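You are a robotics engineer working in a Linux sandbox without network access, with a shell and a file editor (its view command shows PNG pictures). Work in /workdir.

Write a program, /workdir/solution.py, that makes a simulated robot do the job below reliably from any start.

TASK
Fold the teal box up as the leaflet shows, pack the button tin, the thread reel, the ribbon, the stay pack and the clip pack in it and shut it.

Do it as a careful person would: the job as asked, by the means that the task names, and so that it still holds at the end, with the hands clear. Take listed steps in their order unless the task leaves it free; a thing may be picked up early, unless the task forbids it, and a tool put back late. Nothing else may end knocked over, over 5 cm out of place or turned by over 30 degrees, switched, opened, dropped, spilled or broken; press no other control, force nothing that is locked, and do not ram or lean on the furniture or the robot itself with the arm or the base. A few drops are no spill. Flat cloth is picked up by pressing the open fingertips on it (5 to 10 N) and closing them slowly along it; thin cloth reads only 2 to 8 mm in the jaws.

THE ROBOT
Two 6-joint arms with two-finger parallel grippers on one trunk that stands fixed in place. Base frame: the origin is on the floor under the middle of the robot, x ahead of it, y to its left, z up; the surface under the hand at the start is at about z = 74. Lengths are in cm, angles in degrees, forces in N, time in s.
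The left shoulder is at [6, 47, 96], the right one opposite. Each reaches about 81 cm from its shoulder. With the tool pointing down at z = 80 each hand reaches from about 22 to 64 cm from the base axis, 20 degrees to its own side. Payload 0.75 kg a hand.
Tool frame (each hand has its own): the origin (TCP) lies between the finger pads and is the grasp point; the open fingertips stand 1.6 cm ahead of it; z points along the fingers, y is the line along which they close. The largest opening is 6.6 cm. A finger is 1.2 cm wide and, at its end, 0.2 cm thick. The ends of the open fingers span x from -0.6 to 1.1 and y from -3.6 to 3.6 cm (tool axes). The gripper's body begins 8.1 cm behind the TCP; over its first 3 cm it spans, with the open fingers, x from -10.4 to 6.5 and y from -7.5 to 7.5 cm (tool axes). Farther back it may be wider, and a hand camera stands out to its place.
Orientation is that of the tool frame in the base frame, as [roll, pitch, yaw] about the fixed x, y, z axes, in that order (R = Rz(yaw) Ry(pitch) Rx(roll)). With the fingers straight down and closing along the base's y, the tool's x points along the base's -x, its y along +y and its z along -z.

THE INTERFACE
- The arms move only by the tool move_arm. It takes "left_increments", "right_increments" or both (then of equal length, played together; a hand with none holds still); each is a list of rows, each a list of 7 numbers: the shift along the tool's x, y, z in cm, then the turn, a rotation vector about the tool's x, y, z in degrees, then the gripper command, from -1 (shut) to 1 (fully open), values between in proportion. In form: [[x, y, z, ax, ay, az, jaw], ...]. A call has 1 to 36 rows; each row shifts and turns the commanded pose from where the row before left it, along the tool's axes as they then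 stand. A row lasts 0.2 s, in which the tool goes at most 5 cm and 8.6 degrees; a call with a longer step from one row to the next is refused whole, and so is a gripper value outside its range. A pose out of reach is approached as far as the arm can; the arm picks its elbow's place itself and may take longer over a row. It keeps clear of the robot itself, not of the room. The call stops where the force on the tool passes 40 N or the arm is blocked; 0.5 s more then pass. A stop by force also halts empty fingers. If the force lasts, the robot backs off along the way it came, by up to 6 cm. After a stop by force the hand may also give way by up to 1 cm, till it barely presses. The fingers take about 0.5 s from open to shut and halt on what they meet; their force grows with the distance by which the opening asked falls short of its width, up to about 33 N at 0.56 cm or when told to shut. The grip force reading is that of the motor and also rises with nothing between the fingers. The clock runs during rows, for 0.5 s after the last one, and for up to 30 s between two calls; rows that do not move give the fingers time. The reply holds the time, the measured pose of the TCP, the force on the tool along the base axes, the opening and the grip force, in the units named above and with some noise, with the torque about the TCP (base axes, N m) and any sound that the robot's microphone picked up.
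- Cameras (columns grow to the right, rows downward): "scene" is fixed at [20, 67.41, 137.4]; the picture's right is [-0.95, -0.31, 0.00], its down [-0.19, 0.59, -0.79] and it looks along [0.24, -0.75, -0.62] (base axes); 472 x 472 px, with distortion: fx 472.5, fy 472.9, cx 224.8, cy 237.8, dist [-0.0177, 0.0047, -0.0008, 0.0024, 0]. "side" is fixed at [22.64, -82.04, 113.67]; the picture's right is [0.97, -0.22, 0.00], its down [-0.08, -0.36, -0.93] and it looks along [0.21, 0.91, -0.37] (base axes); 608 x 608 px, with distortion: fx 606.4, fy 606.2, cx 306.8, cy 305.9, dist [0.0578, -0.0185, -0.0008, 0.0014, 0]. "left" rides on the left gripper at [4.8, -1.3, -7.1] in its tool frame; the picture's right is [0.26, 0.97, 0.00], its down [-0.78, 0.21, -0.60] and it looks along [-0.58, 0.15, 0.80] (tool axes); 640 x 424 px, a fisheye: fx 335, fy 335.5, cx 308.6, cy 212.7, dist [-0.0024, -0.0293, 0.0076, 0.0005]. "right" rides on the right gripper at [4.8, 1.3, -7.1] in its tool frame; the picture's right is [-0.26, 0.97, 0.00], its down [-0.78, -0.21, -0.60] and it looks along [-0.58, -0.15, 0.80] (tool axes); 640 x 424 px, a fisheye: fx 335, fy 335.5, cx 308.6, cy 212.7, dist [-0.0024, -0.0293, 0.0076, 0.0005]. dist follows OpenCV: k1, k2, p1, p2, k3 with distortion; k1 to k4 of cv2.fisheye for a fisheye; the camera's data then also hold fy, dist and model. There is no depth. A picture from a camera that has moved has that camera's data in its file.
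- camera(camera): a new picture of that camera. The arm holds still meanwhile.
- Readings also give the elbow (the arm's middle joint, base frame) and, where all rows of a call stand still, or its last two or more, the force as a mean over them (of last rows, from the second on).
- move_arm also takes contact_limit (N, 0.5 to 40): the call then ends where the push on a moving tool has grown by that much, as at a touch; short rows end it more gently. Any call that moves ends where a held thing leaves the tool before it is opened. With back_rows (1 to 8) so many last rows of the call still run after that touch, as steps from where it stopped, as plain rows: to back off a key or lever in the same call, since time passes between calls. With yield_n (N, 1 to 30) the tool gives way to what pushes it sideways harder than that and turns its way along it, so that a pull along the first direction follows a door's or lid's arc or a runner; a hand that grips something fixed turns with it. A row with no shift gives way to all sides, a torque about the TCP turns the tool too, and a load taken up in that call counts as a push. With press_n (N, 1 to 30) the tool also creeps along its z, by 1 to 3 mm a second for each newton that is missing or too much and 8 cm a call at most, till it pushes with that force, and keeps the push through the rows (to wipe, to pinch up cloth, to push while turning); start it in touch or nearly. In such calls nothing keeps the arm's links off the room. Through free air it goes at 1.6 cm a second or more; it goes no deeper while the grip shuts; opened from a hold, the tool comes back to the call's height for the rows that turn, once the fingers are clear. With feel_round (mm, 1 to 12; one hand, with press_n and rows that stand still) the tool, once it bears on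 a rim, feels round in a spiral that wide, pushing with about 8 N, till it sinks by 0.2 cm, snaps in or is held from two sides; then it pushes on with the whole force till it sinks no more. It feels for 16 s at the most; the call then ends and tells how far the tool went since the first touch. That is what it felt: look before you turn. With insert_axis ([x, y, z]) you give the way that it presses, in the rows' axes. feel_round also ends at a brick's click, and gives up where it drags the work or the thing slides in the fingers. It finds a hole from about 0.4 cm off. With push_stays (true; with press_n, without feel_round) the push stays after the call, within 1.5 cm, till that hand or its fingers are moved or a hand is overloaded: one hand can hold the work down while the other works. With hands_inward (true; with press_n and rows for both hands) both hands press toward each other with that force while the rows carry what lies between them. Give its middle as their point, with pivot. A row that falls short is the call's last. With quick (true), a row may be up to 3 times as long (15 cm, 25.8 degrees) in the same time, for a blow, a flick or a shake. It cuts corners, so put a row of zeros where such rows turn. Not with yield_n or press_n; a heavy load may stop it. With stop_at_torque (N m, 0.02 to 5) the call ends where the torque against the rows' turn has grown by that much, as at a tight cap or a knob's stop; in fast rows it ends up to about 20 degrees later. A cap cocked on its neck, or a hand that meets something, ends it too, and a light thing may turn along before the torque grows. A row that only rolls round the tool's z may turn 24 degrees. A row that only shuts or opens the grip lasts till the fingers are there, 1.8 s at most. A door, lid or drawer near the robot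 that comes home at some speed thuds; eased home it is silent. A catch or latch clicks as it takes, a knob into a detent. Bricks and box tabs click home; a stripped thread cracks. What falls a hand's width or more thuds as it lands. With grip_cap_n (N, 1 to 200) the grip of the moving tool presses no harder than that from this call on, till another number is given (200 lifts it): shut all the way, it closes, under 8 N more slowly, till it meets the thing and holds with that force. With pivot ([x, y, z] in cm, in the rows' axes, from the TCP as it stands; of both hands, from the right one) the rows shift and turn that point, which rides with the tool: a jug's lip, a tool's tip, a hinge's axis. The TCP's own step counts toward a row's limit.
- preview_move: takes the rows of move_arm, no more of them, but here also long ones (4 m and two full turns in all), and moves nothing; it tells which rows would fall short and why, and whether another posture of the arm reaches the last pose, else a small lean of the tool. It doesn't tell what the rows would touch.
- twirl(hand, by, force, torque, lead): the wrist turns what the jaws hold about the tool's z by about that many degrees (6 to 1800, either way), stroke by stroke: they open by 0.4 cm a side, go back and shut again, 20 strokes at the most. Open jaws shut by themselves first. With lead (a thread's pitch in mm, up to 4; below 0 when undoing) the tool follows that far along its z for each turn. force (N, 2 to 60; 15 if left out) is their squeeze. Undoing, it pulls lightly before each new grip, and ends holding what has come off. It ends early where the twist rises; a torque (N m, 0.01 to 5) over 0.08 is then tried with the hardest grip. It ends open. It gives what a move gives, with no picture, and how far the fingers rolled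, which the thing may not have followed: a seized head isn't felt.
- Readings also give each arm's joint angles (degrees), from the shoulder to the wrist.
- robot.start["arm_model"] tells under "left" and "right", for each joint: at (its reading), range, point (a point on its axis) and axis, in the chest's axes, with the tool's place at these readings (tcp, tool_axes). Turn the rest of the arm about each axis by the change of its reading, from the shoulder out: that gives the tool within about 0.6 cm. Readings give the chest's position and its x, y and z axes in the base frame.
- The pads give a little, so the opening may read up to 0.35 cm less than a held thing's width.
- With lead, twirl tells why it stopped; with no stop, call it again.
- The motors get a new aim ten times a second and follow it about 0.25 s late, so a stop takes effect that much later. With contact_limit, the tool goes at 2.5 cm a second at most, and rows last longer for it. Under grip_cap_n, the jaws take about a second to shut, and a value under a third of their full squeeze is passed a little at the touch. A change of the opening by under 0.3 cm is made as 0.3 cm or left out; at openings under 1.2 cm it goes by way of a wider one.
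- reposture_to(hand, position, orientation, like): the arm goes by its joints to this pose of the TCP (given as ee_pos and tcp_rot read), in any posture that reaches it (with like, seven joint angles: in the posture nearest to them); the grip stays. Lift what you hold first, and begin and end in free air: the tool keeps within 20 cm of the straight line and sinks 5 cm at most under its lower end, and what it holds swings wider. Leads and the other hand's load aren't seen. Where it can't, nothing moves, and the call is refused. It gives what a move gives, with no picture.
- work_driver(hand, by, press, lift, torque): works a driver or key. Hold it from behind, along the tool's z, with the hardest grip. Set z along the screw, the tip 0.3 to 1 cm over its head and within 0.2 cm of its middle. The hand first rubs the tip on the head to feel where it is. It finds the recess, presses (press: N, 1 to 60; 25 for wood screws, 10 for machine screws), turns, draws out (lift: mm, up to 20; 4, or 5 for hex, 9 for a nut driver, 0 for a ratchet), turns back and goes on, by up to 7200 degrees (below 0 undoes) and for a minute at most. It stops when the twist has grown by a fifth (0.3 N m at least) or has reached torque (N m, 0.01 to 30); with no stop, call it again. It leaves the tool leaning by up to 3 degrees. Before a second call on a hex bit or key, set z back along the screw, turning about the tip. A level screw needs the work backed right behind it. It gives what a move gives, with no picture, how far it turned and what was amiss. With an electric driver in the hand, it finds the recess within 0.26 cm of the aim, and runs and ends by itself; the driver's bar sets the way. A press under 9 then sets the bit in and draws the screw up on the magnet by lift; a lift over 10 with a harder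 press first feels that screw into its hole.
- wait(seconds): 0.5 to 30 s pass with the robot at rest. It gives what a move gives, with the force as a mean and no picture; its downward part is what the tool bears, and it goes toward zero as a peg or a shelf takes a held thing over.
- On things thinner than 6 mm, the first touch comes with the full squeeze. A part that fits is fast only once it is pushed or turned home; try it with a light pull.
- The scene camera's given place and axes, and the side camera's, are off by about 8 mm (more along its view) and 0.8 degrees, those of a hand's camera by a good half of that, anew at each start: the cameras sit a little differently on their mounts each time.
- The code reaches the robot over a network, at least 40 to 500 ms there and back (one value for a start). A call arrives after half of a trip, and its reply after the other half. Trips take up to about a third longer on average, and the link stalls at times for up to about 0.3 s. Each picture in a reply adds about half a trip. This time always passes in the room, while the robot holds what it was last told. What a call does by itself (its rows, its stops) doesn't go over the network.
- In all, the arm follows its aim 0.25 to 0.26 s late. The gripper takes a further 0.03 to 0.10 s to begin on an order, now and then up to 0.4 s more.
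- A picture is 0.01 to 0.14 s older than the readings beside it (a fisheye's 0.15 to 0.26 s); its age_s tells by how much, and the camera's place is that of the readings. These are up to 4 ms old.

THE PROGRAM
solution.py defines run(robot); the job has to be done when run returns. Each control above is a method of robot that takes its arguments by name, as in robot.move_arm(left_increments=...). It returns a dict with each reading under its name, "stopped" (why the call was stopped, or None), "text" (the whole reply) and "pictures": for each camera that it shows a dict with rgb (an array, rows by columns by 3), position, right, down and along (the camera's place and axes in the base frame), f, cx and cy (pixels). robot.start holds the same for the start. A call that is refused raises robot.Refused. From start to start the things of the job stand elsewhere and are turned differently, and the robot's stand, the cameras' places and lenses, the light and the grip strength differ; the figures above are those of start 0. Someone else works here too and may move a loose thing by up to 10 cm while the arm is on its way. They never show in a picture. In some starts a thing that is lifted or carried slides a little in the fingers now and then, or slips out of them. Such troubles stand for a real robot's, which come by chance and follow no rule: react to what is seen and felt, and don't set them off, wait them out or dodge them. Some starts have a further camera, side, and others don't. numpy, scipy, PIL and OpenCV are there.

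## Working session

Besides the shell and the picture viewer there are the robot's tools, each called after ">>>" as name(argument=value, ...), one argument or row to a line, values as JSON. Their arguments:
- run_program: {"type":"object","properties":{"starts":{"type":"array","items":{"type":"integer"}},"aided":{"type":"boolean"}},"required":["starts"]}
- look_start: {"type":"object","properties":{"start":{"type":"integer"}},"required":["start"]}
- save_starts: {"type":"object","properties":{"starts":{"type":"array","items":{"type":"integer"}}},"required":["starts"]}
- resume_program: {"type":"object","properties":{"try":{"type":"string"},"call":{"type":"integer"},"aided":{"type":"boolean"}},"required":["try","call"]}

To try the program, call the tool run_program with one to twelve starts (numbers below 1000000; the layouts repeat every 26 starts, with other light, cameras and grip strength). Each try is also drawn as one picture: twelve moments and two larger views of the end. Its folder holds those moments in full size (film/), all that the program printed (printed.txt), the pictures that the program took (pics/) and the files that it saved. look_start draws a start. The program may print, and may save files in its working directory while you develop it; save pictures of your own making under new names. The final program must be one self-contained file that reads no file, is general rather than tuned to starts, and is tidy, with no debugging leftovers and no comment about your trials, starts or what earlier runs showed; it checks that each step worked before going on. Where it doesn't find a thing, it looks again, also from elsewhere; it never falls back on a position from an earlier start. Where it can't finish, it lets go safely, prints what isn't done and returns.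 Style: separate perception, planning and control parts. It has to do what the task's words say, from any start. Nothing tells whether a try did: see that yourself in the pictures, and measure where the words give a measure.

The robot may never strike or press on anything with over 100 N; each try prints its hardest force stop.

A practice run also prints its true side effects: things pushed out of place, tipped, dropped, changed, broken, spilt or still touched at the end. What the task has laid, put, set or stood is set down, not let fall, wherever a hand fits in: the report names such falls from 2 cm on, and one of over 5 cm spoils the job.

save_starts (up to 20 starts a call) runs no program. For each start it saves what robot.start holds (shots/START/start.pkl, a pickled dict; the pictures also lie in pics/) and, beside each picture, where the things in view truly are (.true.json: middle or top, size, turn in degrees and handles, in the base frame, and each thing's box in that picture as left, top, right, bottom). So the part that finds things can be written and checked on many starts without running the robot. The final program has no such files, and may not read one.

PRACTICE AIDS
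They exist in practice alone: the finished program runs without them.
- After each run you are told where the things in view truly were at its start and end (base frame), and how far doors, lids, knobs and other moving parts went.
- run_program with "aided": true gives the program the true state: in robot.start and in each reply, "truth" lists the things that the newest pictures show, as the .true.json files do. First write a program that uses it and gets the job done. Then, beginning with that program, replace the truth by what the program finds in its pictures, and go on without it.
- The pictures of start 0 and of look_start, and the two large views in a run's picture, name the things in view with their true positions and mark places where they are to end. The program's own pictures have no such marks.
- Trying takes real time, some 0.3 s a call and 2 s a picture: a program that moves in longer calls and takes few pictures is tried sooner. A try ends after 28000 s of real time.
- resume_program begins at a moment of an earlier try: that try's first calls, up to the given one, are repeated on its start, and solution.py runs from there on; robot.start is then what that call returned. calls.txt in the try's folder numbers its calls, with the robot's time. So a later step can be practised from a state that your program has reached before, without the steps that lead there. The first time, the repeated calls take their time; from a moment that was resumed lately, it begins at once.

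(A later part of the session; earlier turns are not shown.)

View /workdir/v/t.png

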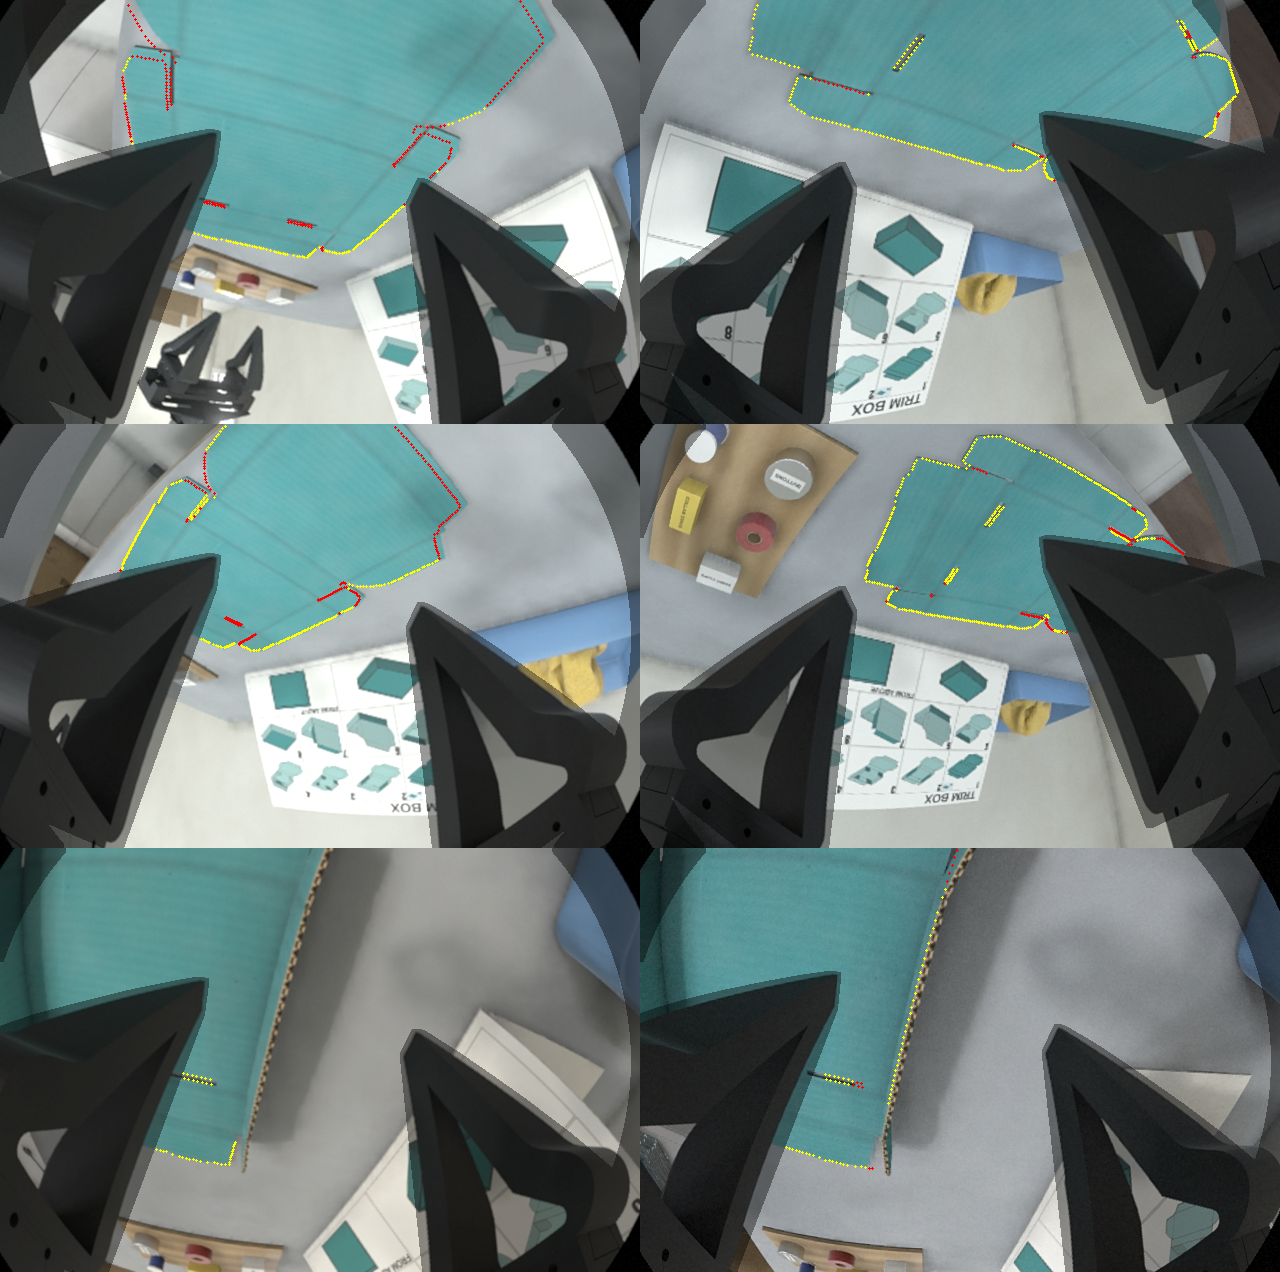

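```bash
cd /workdir && ls && wc -l src/*.py
```

```text
__pycache__
dev.py
dv.py
exp
mk.sh
mkd.sh
mke.sh
mont.py
pics
runs
shots
show.py
solution.py
src
start0
sub.py
t_cal.py
t_cal2.py
t_fing.py
t_items0.py
t_lag.py
t_list.py
t_log.py
t_log2.py
t_outline.py
t_outline2.py
t_outline3.py
t_plan.py
t_top.py
t_track.py
t_track2.py
t_x.py
v
    81 src/a_geom.py
    21 src/dev_ctl.py
    93 src/dev_flat.py
   345 src/dev_fold.py
    46 src/dev_kin.py
   107 src/dev_lid.py
   280 src/dev_rig.py
   103 src/hook.py
    93 src/p0_head.py
   128 src/p1_model.py
   308 src/p2_see.py
   305 src/p4_plan.py
   182 src/p5_ctl.py
   350 src/p6_job.py
  2442 total
```

```bash
cd /workdir && cat src/p0_head.py src/p1_model.py src/p2_see.py
```

```text
"""Folds the teal box, packs the five trims into it and shuts it.

Parts: geometry, models of the arm and the box, perception, planning, control, and the job.
Lengths are in cm, angles in degrees and forces in N. The box frame has its origin under the
middle of the floor, y toward the lid and z up.
"""
from typing import NamedTuple

import cv2
import numpy as np
from scipy.ndimage import map_coordinates, maximum_filter1d
from scipy.optimize import least_squares
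from scipy.spatial.transform import Rotation


class Setback(Exception):
    """A step went wrong in a way that a new attempt may mend."""


class Unfinished(Exception):
    """A step could not be done."""


# ---------------------------------------------------------------- geometry

UP = np.array([0, 0, 1.0])


def unit(v):
    v = np.asarray(v, float)
    return v / (np.linalg.norm(v, axis=-1, keepdims=True) + 1e-12)


def dot(a, b):
    return (a * b).sum(-1)


def sin(a):
    return np.sin(np.radians(a))


def cos(a):
    return np.cos(np.radians(a))


def bearing(v):
    return np.degrees(np.arctan2(v[1], v[0]))


def heading(a):
    return np.array([cos(a), sin(a)])


def rot(vector):
    return cv2.Rodrigues(np.radians(np.asarray(vector, float)))[0]


def rotvec(R):
    return Rotation.from_matrix(R).as_rotvec(degrees=True)


def pose(R=None, p=(0, 0, 0)):
    T = np.eye(4)
    if R is not None:
        T[:3, :3] = R
    T[:3, 3] = p
    return T


def planar(x, y, z, yaw):
    return pose(rot([0, 0, yaw]), (x, y, z))


def shifted(T, by):
    return pose(None, by) @ T


def inv(T):
    return pose(T[:3, :3].T, -T[:3, :3].T @ T[:3, 3])


def apply(T, points):
    return np.asarray(points, float) @ T[:3, :3].T + T[:3, 3]


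def about(point, vector):
    """A turn by the rotation vector about the point."""
    R = rot(vector)
    return pose(R, point - R @ point)


def grid(*axes):
    return np.stack(np.meshgrid(*axes, indexing="ij"), -1).reshape(-1, len(axes))


# ---------------------------------------------------------------- models

TABLE = 74.0
CARD = 0.15     # half of the card's thickness
OPEN = 6.6      # widest opening of the jaws
TIP = 1.6       # the fingertips' lead over the TCP
TIP_EDGE = (-0.13, 0.36, 0.85)      # along the tool's x: one corner of a fingertip, its middle, the other
HANDS = {"left": 1, "right": -1}
SIDES = {"left": -1, "right": 1}


class Kinematics:
    """The six-joint chain of one arm, with angles as the readings give them."""
    UPPER, FORE, HAND = 30.594, 30.0, 19.98
    LOW = np.array([-175, -104, 2, -171, -105, -171.0])
    HIGH = np.array([175, 70, 178, 171, 124, 171.0])
    TOOL = np.array([[0, 0, 1.0], [0, 1, 0], [-1, 0, 0]])

    def __init__(self, hand):
        self.sign = HANDS[hand]
        self.shoulder = np.array([6.0, 47.0 * self.sign, 96.0])

    def chain(self, q):
        """The tool's pose, the joints' axes and a point on each."""
        s = self.sign
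        upper = rot([0, 0, -s * q[0]]) @ rot([0, q[1], 0])
        elbow = self.shoulder + upper @ [6.0, 0, 30.0]
        fore = upper @ rot([0, q[2] - 90, 0])
        wrist = elbow + fore[:, 0] * self.FORE
        hand = fore @ rot([-s * q[3], 0, 0]) @ rot([0, q[4], 0])
        T = pose(hand @ rot([-s * q[5], 0, 0]) @ self.TOOL, wrist + hand[:, 0] * self.HAND)
        axes = np.array([[0, 0, -s], upper[:, 1], upper[:, 1], -s * fore[:, 0], hand[:, 1], -s * hand[:, 0]])
        return T, axes, np.array([self.shoulder, self.shoulder, elbow, wrist, wrist, wrist])

    def forward(self, q):
        return self.chain(q)[0]

    def span(self, T):
        """From the shoulder to the wrist."""
        return T[:3, 3] - T[:3, 2] * self.HAND - self.shoulder

    def inverse(self, T):
        """Joint angles with the elbow up and the wrist bent forward."""
        s, w = self.sign, self.span(T)
        d = np.linalg.norm(w)
        if d > self.UPPER + self.FORE - 0.05:
            raise Setback("a place is out of reach")
        rise = np.degrees(np.arcsin(w[2] / d))
        at_shoulder = np.degrees(np.arccos((self.UPPER ** 2 + d * d - self.FORE ** 2) / (2 * self.UPPER * d)))
        at_wrist = np.degrees(np.arccos((self.FORE ** 2 + d * d - self.UPPER ** 2) / (2 * self.FORE * d)))
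        q1 = 78.69 - rise - at_shoulder
        q2 = 90 - q1 - rise + at_wrist
        fore = rot([0, 0, bearing(w)]) @ rot([0, q1 + q2 - 90, 0])
        e = Rotation.from_matrix(fore.T @ T[:3, :3] @ self.TOOL.T).as_euler("XYX", degrees=True)
        return np.array([-s * bearing(w), q1, q2, -s * e[0], e[1], -s * e[2]])

    def ease(self, poses):
        """How far a run of poses stays from the joints' limits, a straight wrist and full stretch."""
        stretch = max(np.linalg.norm(self.span(T)) for T in poses)
        if stretch > 60:
            return -stretch
        q = np.array([self.inverse(T) for T in poses])
        if len(q) > 1 and np.abs(np.diff(q, axis=0)).max() > 150:
            return -50.0
        return min((q - self.LOW).min(), (self.HIGH - q).min(), 2 * (q[:, 4].min() - 14), 5 * (60 - stretch))


def blank_panels():
    """Each panel of the flat blank: its parent, a point on its crease, the way outward, its outline."""
    def whole(half):
        return half + [(-x, y) for x, y in reversed(half)]

    inner = [(3.3, -17.05), (3.9, -17.36), (6.8, -17.36), (7.4, -17.05), (9.11, -17.05), (9.38, -12.83)]
    panels = {
        "floor": (None, (0, 0), (0, 0), whole([(9.65, -7.66), (9.65, 7.66)])),
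        "front wall": ("floor", (0, -7.66), (0, -1), whole([(9.85, -12.17), (9.85, -7.66)])),
        "wall top": ("front wall", (0, -12.17), (0, -1), whole([(9.6, -12.83), (9.6, -12.17)])),
        "inner wall": ("wall top", (0, -12.83), (0, -1), whole(inner)),
        "back wall": ("floor", (0, 7.66), (0, 1), whole([(9.65, 7.66), (9.65, 12.15)])),
        "lid": ("back wall", (0, 12.15), (0, 1), whole([(9.2, 12.15), (9.2, 26.5)])),
        "flap": ("lid", (0, 26.5), (0, 1), whole([(8.65, 26.5), (7.5, 29.97)]))}
    for side, k in SIDES.items():
        def mirrored(outline):
            return [(k * x, y) for x, y in outline][::k]

        panels[side + " side"] = ("floor", (9.65 * k, 0), (k, 0), mirrored(
            [(9.65, -7.32), (14.16, -7.32), (14.16, 7.32), (9.65, 7.32)]))
        panels[side + " front ear"] = (side + " side", (12 * k, -7.32), (0, -1), mirrored(
            [(10, -13.05), (13, -13.05), (13.97, -11.05), (13.97, -7.32), (10, -7.32)]))
        panels[side + " back ear"] = (side + " side", (12 * k, 7.32), (0, 1), mirrored(
            [(10, 7.32), (13.96, 7.32), (13.96, 10.45), (12.96, 12.45), (10, 12.45)]))
        panels[side + " wing"] = ("lid", (9.2 * k, 20), (k, 0), mirrored(
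            [(9.2, 12.9), (9.8, 12.95), (10.7, 13.42), (11.75, 14.67), (12.85, 16.7), (12.85, 24.23), (9.2, 25.63)]))
    return panels


PANELS = blank_panels()
NAMES = list(PANELS)
SLOTS = [[(x, -7.12), (x, -6.68), (x + 3.5, -6.68), (x + 3.5, -7.12)] for x in (-7.1, 3.6)]


def carried(name):
    """The panel and all that hang on it."""
    return [name] + [n for child in NAMES if PANELS[child][0] == name for n in carried(child)]


def crease_of(name):
    """A point on the panel's crease and the axis about which it folds, in the flat blank."""
    _, point, out, _ = PANELS[name]
    return np.array([*point, CARD]), np.array([out[1], -out[0], 0.0])


class Box:
    """The box's place and the angle of each crease."""

    def __init__(self, T, angles=None):
        self.T = T.copy()
        self.angles = dict(angles or dict.fromkeys(NAMES[1:], 0.0))

    def frames(self):
        """For each panel, the map from the flat blank to the base frame."""
        frames = {"floor": self.T}
        for name in NAMES[1:]:
            point, axis = crease_of(name)
            frames[name] = frames[PANELS[name][0]] @ about(point, axis * self.angles[name])
        return np.array(list(frames.values()))


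# ---------------------------------------------------------------- perception: pictures

class View:
    """One picture with its camera's model; T is the camera's pose."""

    def __init__(self, picture):
        self.rgb = np.asarray(picture["rgb"]).astype(np.float32)
        axes = np.array([picture["right"], picture["down"], picture["along"]], float).T
        self.T = pose(Rotation.from_matrix(axes).as_matrix(), picture["position"])
        self.focal = np.array([picture["f"], picture.get("fy", picture["f"])], float)
        self.centre = np.array([picture["cx"], picture["cy"]], float)
        self.dist = np.array(picture.get("dist", np.zeros(5)), float)
        self.fisheye = picture.get("model") == "fisheye"
        red, green, _ = cv2.split(cv2.GaussianBlur(self.rgb, (0, 0), 0.7))
        self.excess = green - red
        self.teal = self.excess / (green + red + 12)
        self.light = (green + red) / 2
        self.clear = np.ones(red.shape, np.float32)

    def project(self, points, T=None):
        x, y, z = np.moveaxis(apply(inv(self.T if T is None else T), points), -1, 0)
        k = self.dist
        if self.fisheye:
            r = np.hypot(x, y) + 1e-9
            t = np.minimum(np.arctan2(r, z), 1.5)
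            s = t * np.polyval([*k[3::-1], 1], t * t) / r
            u, v = x * s, y * s
        else:
            z = np.maximum(z, 1e-3)
            x, y = np.clip(x / z, -1.5, 1.5), np.clip(y / z, -1.5, 1.5)
            r2 = x * x + y * y
            s = 1 + r2 * (k[0] + r2 * (k[1] + r2 * k[4]))
            u = x * s + 2 * k[2] * x * y + k[3] * (r2 + 2 * x * x)
            v = y * s + k[2] * (r2 + 2 * y * y) + 2 * k[3] * x * y
        return np.stack([u, v], -1) * self.focal + self.centre

    def mask_fingers(self, tool, width):
        """Leave out what the camera's own fingers and the lens's rim hide."""
        for sign in (1, -1):
            hull = [(x, sign * (width / 2 + y), TIP - d) for d in np.linspace(0, 7.5, 16)
                    for x in (TIP_EDGE[0] - 0.345 * d, TIP_EDGE[2] + 0.207 * d) for y in (0.092 * d, 0.21 + 0.47 * d)]
            px = self.project(apply(tool, hull))
            cv2.fillConvexPoly(self.clear, cv2.convexHull(px.round().astype(np.int32)), 0)
        rows, columns = np.indices(self.clear.shape)
        self.clear[np.hypot(columns - self.centre[0], rows - self.centre[1]) > 0.97 * self.focal[0]] = 0
        self.clear = cv2.erode(self.clear, np.ones((7, 7), np.uint8))


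def sample(image, px):
    return map_coordinates(image, [px[..., 1], px[..., 0]], order=1, cval=0.0)


def peak(values, steps, index):
    """For each row, the middle of the crest about the given index."""
    near = np.clip(index[:, None] + np.arange(-3, 4), 0, len(steps) - 1)
    crest = np.take_along_axis(values, near, 1)
    crest = np.maximum(crest - 0.6 * crest.max(1, keepdims=True), 0) + 1e-6
    return dot(crest, steps[near]) / crest.sum(1)


def fit_mount(view, nominal, width):
    """The hand camera's pose in the tool frame, from the outline of the fingers in its picture."""
    lines = []
    for sign in (1, -1):
        low, high = (np.array([x, sign * width / 2, TIP]) for x in TIP_EDGE[::2])
        for start, along, spots, out in (
                (high + [0, sign * 0.21, 0], [0.207, sign * 0.415, -1], np.arange(0.3, 3.0, 0.15), [1, sign, 0.5]),
                (low, high - low, np.arange(0.15, 0.86, 0.07), [0, -sign, 1]),
                (low, [-0.345, sign * 0.092, -1], np.arange(0.3, 4.0, 0.2), [-1, -sign, 0])):
            lines += [(start + np.multiply(along, t), along, out) for t in spots]
    points, along, out = np.array(lines, float).transpose(1, 0, 2)

    def mount(x):
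        return nominal @ pose(rot(x[3:]), x[:3])

    x = np.zeros(6)
    for reach in (40, 25, 12, 6, 3):
        px = view.project(points, mount(x))
        normal = unit(view.project(points + 0.01 * along, mount(x)) - px)[:, ::-1] * [-1, 1]
        normal *= np.sign(dot(normal, view.project(points + 0.01 * out, mount(x)) - px))[:, None]
        steps = np.arange(-reach - 3, reach + 3.01, 0.5)
        green = sample(view.rgb[..., 1], px[:, None] + steps[:, None] * normal[:, None])
        dark = (green[:, :-12] < 0.7 * green[:, 12:]) & (green[:, :-12] < 85) & (green[:, :-12] > 0)
        rise = (green[:, 8:-4] + green[:, 7:-5] - green[:, 5:-7] - green[:, 4:-8]) * dark
        found = rise.max(1) > 25
        target = px + peak(rise, steps[6:-6], rise.argmax(1))[:, None] * normal
        fit = least_squares(lambda x: np.r_[dot(view.project(points, mount(x)) - target, normal)[found],
                                            x / [0.4, 0.4, 0.6, 0.3, 0.3, 0.3]],
                            x, loss="soft_l1", f_scale=reach / 5)
        x = fit.x
    return mount(x), np.sum(np.abs(fit.fun[:-6]) < 1) / len(points)


# ---------------------------------------------------------------- perception: the box

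class Blank:
    """The flat blank as a raster of panel numbers, points along its edges and points on its faces."""
    CELL, ORIGIN = 0.05, np.array([-16.0, -19.0])

    def __init__(self):
        self.raster = np.full((1010, 640), -1, np.int16)
        outlines = [(i, np.array(PANELS[n][3], float)) for i, n in enumerate(NAMES)]
        for i, outline in outlines:
            cv2.fillPoly(self.raster, [((outline - self.ORIGIN) / self.CELL).round().astype(np.int32)], i)
        edges = []
        for i, outline in outlines + [(0, np.array(slot)) for slot in SLOTS]:
            for a, b in zip(outline, np.roll(outline, -1, 0)):
                along, length = unit(b - a), np.linalg.norm(b - a)
                edges += [(i, *(a + along * t), CARD, along[1], -along[0], 0)
                          for t in np.arange(0.3, length - 0.2, 0.35)]
        edges = np.array(edges)
        self.owner, self.points, self.normals = edges[:, 0].astype(int), edges[:, 1:4], edges[:, 4:]
        beyond = self.panel_at(self.points + 0.09 * self.normals)
        self.creased = (beyond >= 0) & (beyond != self.owner)
        spots = grid(np.arange(-13.5, 14, 1.8), np.arange(-16.2, 30, 1.8), [CARD])
        self.spots = spots[self.panel_at(spots) >= 0]
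        self.spot_owner = self.panel_at(self.spots)

    def panel_at(self, points):
        cells = np.clip((points[..., :2] - self.ORIGIN) / self.CELL + 0.5, 0, [639, 1009]).astype(int)
        return self.raster[cells[..., 1], cells[..., 0]]

    def cover(self, frames, eye, points, owner=-1):
        """Where each sight line first meets a panel other than its owner, as a share of the way to its point."""
        start, rays = (eye - frames[:, None, :3, 3]) @ frames[:, :3, :3], (points - eye) @ frames[:, :3, :3]
        share = (CARD - start[..., 2]) / (rays[..., 2] + 1e-9)
        panel = np.arange(len(frames))[:, None]
        hit = (share > 0) & (owner != panel) & (self.panel_at(start + share[..., None] * rays) == panel)
        return np.where(hit, share, np.inf).min(0)


BLANK = Blank()


def placed(frames, owner, points, shift=1):
    return np.einsum("nij,nj->ni", frames[owner, :3, :3], points) + shift * frames[owner, :3, 3]


class Outline:
    """The points of the box's edges at which a view should show a step from teal to something else."""

    def __init__(self, view, box, names=NAMES):
        frames, eye = box.frames(), view.T[:3, 3]
        edge = placed(frames, BLANK.owner, BLANK.points)
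        pick = np.isin(BLANK.owner, [NAMES.index(n) for n in names]) & (sample(view.clear, view.project(edge)) > 0.9)
        owner, creased, edge = BLANK.owner[pick], BLANK.creased[pick], edge[pick]
        out, sight, face = placed(frames, owner, BLANK.normals[pick], 0), unit(eye - edge), frames[owner, :3, 2]
        face *= np.sign(dot(face, sight))[:, None]
        along = np.cross(face, out)
        across = unit(np.cross(along, sight))
        across *= np.sign(dot(across, out))[:, None]
        near = edge + CARD * np.where(creased[:, None], across, face)
        far = edge - CARD * face
        behind = BLANK.cover(frames, eye, near + 0.2 * across, owner)
        against_room = np.isinf(behind) & np.isinf(BLANK.cover(frames, eye, edge + 0.08 * across, owner))
        cut_shows = ~creased & (dot(out, sight) > 0.4) & (behind > 1)
        face_shows = (dot(face, sight) > 0.15) & (BLANK.cover(frames, eye, edge + CARD * face - 0.25 * out, owner) > 1)
        at_near = face_shows & (against_room | cut_shows)
        at_far = cut_shows & (dot(out, sight) > 0.7) & np.isfinite(BLANK.cover(frames, eye, far + 0.2 * across, owner))
        self.view, self.owner = view, np.r_[owner[at_near], owner[at_far]]
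        self.points, along = np.r_[near[at_near], far[at_far]], np.r_[along[at_near], along[at_far]]
        across = np.r_[across[at_near], -across[at_far]]
        self.px = view.project(self.points)
        normal = unit(view.project(self.points + 0.01 * along) - self.px)[:, ::-1] * [-1, 1]
        gain = dot(view.project(self.points + 0.01 * across) - self.px, normal) / 0.01
        self.normal = normal * np.sign(gain)[:, None]
        self.pull = across * np.abs(gain)[:, None]     # pixels outward for a shift of the point

    def profile(self, image, steps):
        return sample(image, self.px[:, None] + steps[:, None] * self.normal[:, None])

    def evidence(self, reach):
        """From 0 to 1, how clearly teal ends at each whole pixel within reach across the edge."""
        steps = np.arange(-reach - 2, reach + 3)
        teal, clear = self.profile(self.view.teal, steps), self.profile(self.view.clear, steps)
        inside, outside = teal[:, :-4], np.minimum(teal[:, 4:], teal[:, 3:-1])
        return np.clip((inside - outside - 0.08) / 0.12, 0, 1) * (inside > 0.18) * clear[:, :-4] * clear[:, 4:]

    def unhidden(self):
        """Points that no dark thing, such as an arm, stands in front of."""
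        inside = self.px - 3 * self.normal
        return (sample(self.view.teal, inside) > 0.15) | (sample(self.view.light, inside) > 85)

    def offsets(self, reach):
        """How far outward the nearest such step lies in the picture; NaN where there is none."""
        steps = np.arange(-reach, reach + 0.1, 0.5)
        fall = self.profile(self.view.excess, steps - 0.75) - self.profile(self.view.excess, steps + 0.75)
        valid = maximum_filter1d(self.evidence(reach), 3, axis=1)[:, np.arange(len(steps)) // 2]
        crests = (fall >= maximum_filter1d(fall, 9, axis=1)) & (valid > 0.5) & (fall > 3)
        crests[:, [0, -1]] = False
        nearest = np.where(crests, np.abs(steps), np.inf).argmin(1)
        return np.where(crests.any(1), peak(fall, steps, nearest), np.nan)


def search_widely(views, box, reach, turn):
    """Move the box to where it covers most teal and least of anything else."""
    spots = placed(box.frames(), BLANK.spot_owner, BLANK.spots)
    maps = [v.clear * np.where(v.teal > 0.2, 1.0, -1.0 * (v.light > 85)) for v in views]
    for step, reach, turn in ((1.5, reach, turn), (0.4, 1.6, 5)):
        shifts = grid(*[np.arange(-reach, reach + 0.01, step)] * 2, [0])
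        turns = [about(box.T[:3, 3], [0, 0, a]) for a in np.arange(-turn, turn + 0.01, 3.2 * step)]
        scores = np.array([sum(sample(m, v.project(apply(T, spots) + shifts[:, None])).sum(1)
                               for v, m in zip(views, maps)) for T in turns])
        best_turn, best_shift = np.unravel_index((scores - 0.1 * np.linalg.norm(shifts, axis=1)).argmax(), scores.shape)
        move = shifted(turns[best_turn], shifts[best_shift])
        box.T, spots = move @ box.T, apply(move, spots)


def likely_places(views, box, names, reach):
    """Poses near the box's at which many edges of the named panels meet edges in the pictures."""
    outlines = [Outline(v, box, names) for v in views]
    points, pull = (np.concatenate([getattr(o, key) for o in outlines]) for key in ("points", "pull"))
    if len(points) < 10:
        return [box.T]
    middle = points.mean(0)
    span = np.linspace(-reach, reach, 21)
    moves = grid(span, span, 2.5 * span)
    gains = np.c_[pull[:, :2], np.radians(np.cross(points - middle, pull)[:, 2])]
    votes = maximum_filter1d(np.concatenate([o.evidence(80) for o in outlines]), 5, axis=1)
    cells = np.clip(moves @ gains.T + 80.5, 0, 160).astype(int)
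    scores = votes[np.arange(len(points)), cells].sum(1) - 1.5 * np.linalg.norm(moves / [1, 1, 2.5], axis=1)
    places, best = [], scores.max()
    while len(places) < 5 and scores.max() >= 0.7 * best - 3:
        x, y, yaw = move = moves[scores.argmax()]
        places.append(shifted(about(middle, [0, 0, yaw]), (x, y, 0)) @ box.T)
        scores[np.linalg.norm((moves - move) / [1, 1, 2.5], axis=1) < 0.7] = -np.inf
    return places


def likeliest_fold(views, box, choices):
    """Of several sets of angles, the one at which the edges that they move fit the pictures best."""
    names = {n for name in choices[0] for n in carried(name)}
    closeness = 1 - 0.06 * np.abs(np.arange(-5, 6))

    def score(choice):
        outlines = [Outline(v, Box(box.T, {**box.angles, **choice}), names) for v in views]
        return (sum(((o.evidence(5) * closeness).max(1) - 0.35 * o.unhidden()).sum() for o in outlines)
                - 0.02 * sum(abs(angle - box.angles[name]) for name, angle in choice.items()))

    return max(choices, key=score)


def refine(views, box, place_doubt, angle_doubt, reaches=(8, 6, 4, 3, 3)):
    """Fit the box's pose and the doubted angles to the edges; gives the outlines and their offsets."""
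    names = list(angle_doubt)
    doubt = np.r_[place_doubt, list(angle_doubt.values())] + 1e-6
    total = np.zeros(len(doubt))
    for reach in reaches:
        outlines = [Outline(v, box) for v in views]
        offsets = np.concatenate([o.offsets(reach) for o in outlines])
        found = np.isfinite(offsets)
        points, pull, owner = (np.concatenate([getattr(o, key) for o in outlines])[found]
                               for key in ("points", "pull", "owner"))
        columns, frames = [pull, np.radians(np.cross(points - box.T[:3, 3], pull))], box.frames()
        for name in names:
            T, (point, axis) = frames[NAMES.index(name)], crease_of(name)
            moved = np.isin(owner, [NAMES.index(n) for n in carried(name)])
            columns.append(np.radians(np.cross(points - apply(T, point), pull) @ (T[:3, :3] @ axis)) * moved)
        J, step = np.column_stack(columns), np.zeros(len(doubt))
        for _ in range(6):
            weighted = J.T / (1 + ((offsets[found] - J @ step) / (0.3 * reach)) ** 2) / 6
            step = np.linalg.solve(weighted @ J + np.diag(doubt ** -2), weighted @ offsets[found] - total / doubt ** 2)
        total += step
        box.T = shifted(about(box.T[:3, 3], step[3:6]), step[:3]) @ box.T
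        for name, change in zip(names, step[6:]):
            box.angles[name] += change
    outlines = [Outline(v, box) for v in views]
    return outlines, [o.offsets(3) for o in outlines]


def track(views, box, doubts, reach=2.0):
    """A new estimate of the box, with the edge points found and missed; each doubt lists sets of angles."""
    unsure = {name for choices in doubts for name in choices[0]}
    moving = {n for name in unsure for n in carried(name)}
    estimates = []
    for T in likely_places(views, box, [n for n in NAMES if n not in moving], reach):
        seen = Box(T, box.angles)
        for choices in doubts:
            seen.angles.update(likeliest_fold(views, seen, choices))
        slack = {name: 5.0 if name in unsure else 1.0 * (abs(angle) > 1) for name, angle in seen.angles.items()}
        outlines, offsets = refine(views, seen, (0.5, 0.5, 0, 0, 0, 1.5), slack)
        found = np.abs(np.concatenate(offsets)) < 2
        estimates.append((seen, found.sum(), np.sum(np.concatenate([o.unhidden() for o in outlines]) & ~found)))
    return max(estimates, key=lambda e: e[1] - 0.5 * e[2] - 3 * np.linalg.norm(e[0].T - box.T))


def calibrate(sightings, box):
    """The joints' offsets of each arm and the blank's pose, from hand pictures of the flat blank."""
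    matches = []
    for arm, q, view in sightings:
        seen = Box(box.T)
        search_widely([view], seen, 4.5, 9.6)
        (outline,), (offset,) = refine([view], seen, (2, 2, 1, 3, 3, 4), {}, (30, 20, 12, 8, 5, 3, 3))
        good = np.abs(offset) < 1.5
        matches.append((arm, q, view, apply(inv(seen.T), outline.points[good]),
                        (outline.px + offset[:, None] * outline.normal)[good], outline.normal[good]))
    start = np.r_[box.T[:2, 3], TABLE, bearing(box.T[:2, 0]), np.zeros(12)]
    doubt = np.r_[5, 5, 0.15, 10, [0.7, 0.7, 0.7, 2, 1.5, 3] * 2]
    part = {"left": slice(4, 10), "right": slice(10, 16)}

    def misses(x):
        return [dot(view.project(apply(planar(*x[:4]), points), arm.kin.forward(q + x[part[arm.hand]]) @ arm.mount)
                    - target, normal) for arm, q, view, points, target, normal in matches]

    x = least_squares(lambda x: np.r_[np.concatenate(misses(x)) / 3, (x - start) / doubt], start, loss="soft_l1").x
    return Box(planar(*x[:4])), {hand: x[part[hand]] for hand in HANDS}, [np.sum(np.abs(m) < 2.5) for m in misses(x)]
```

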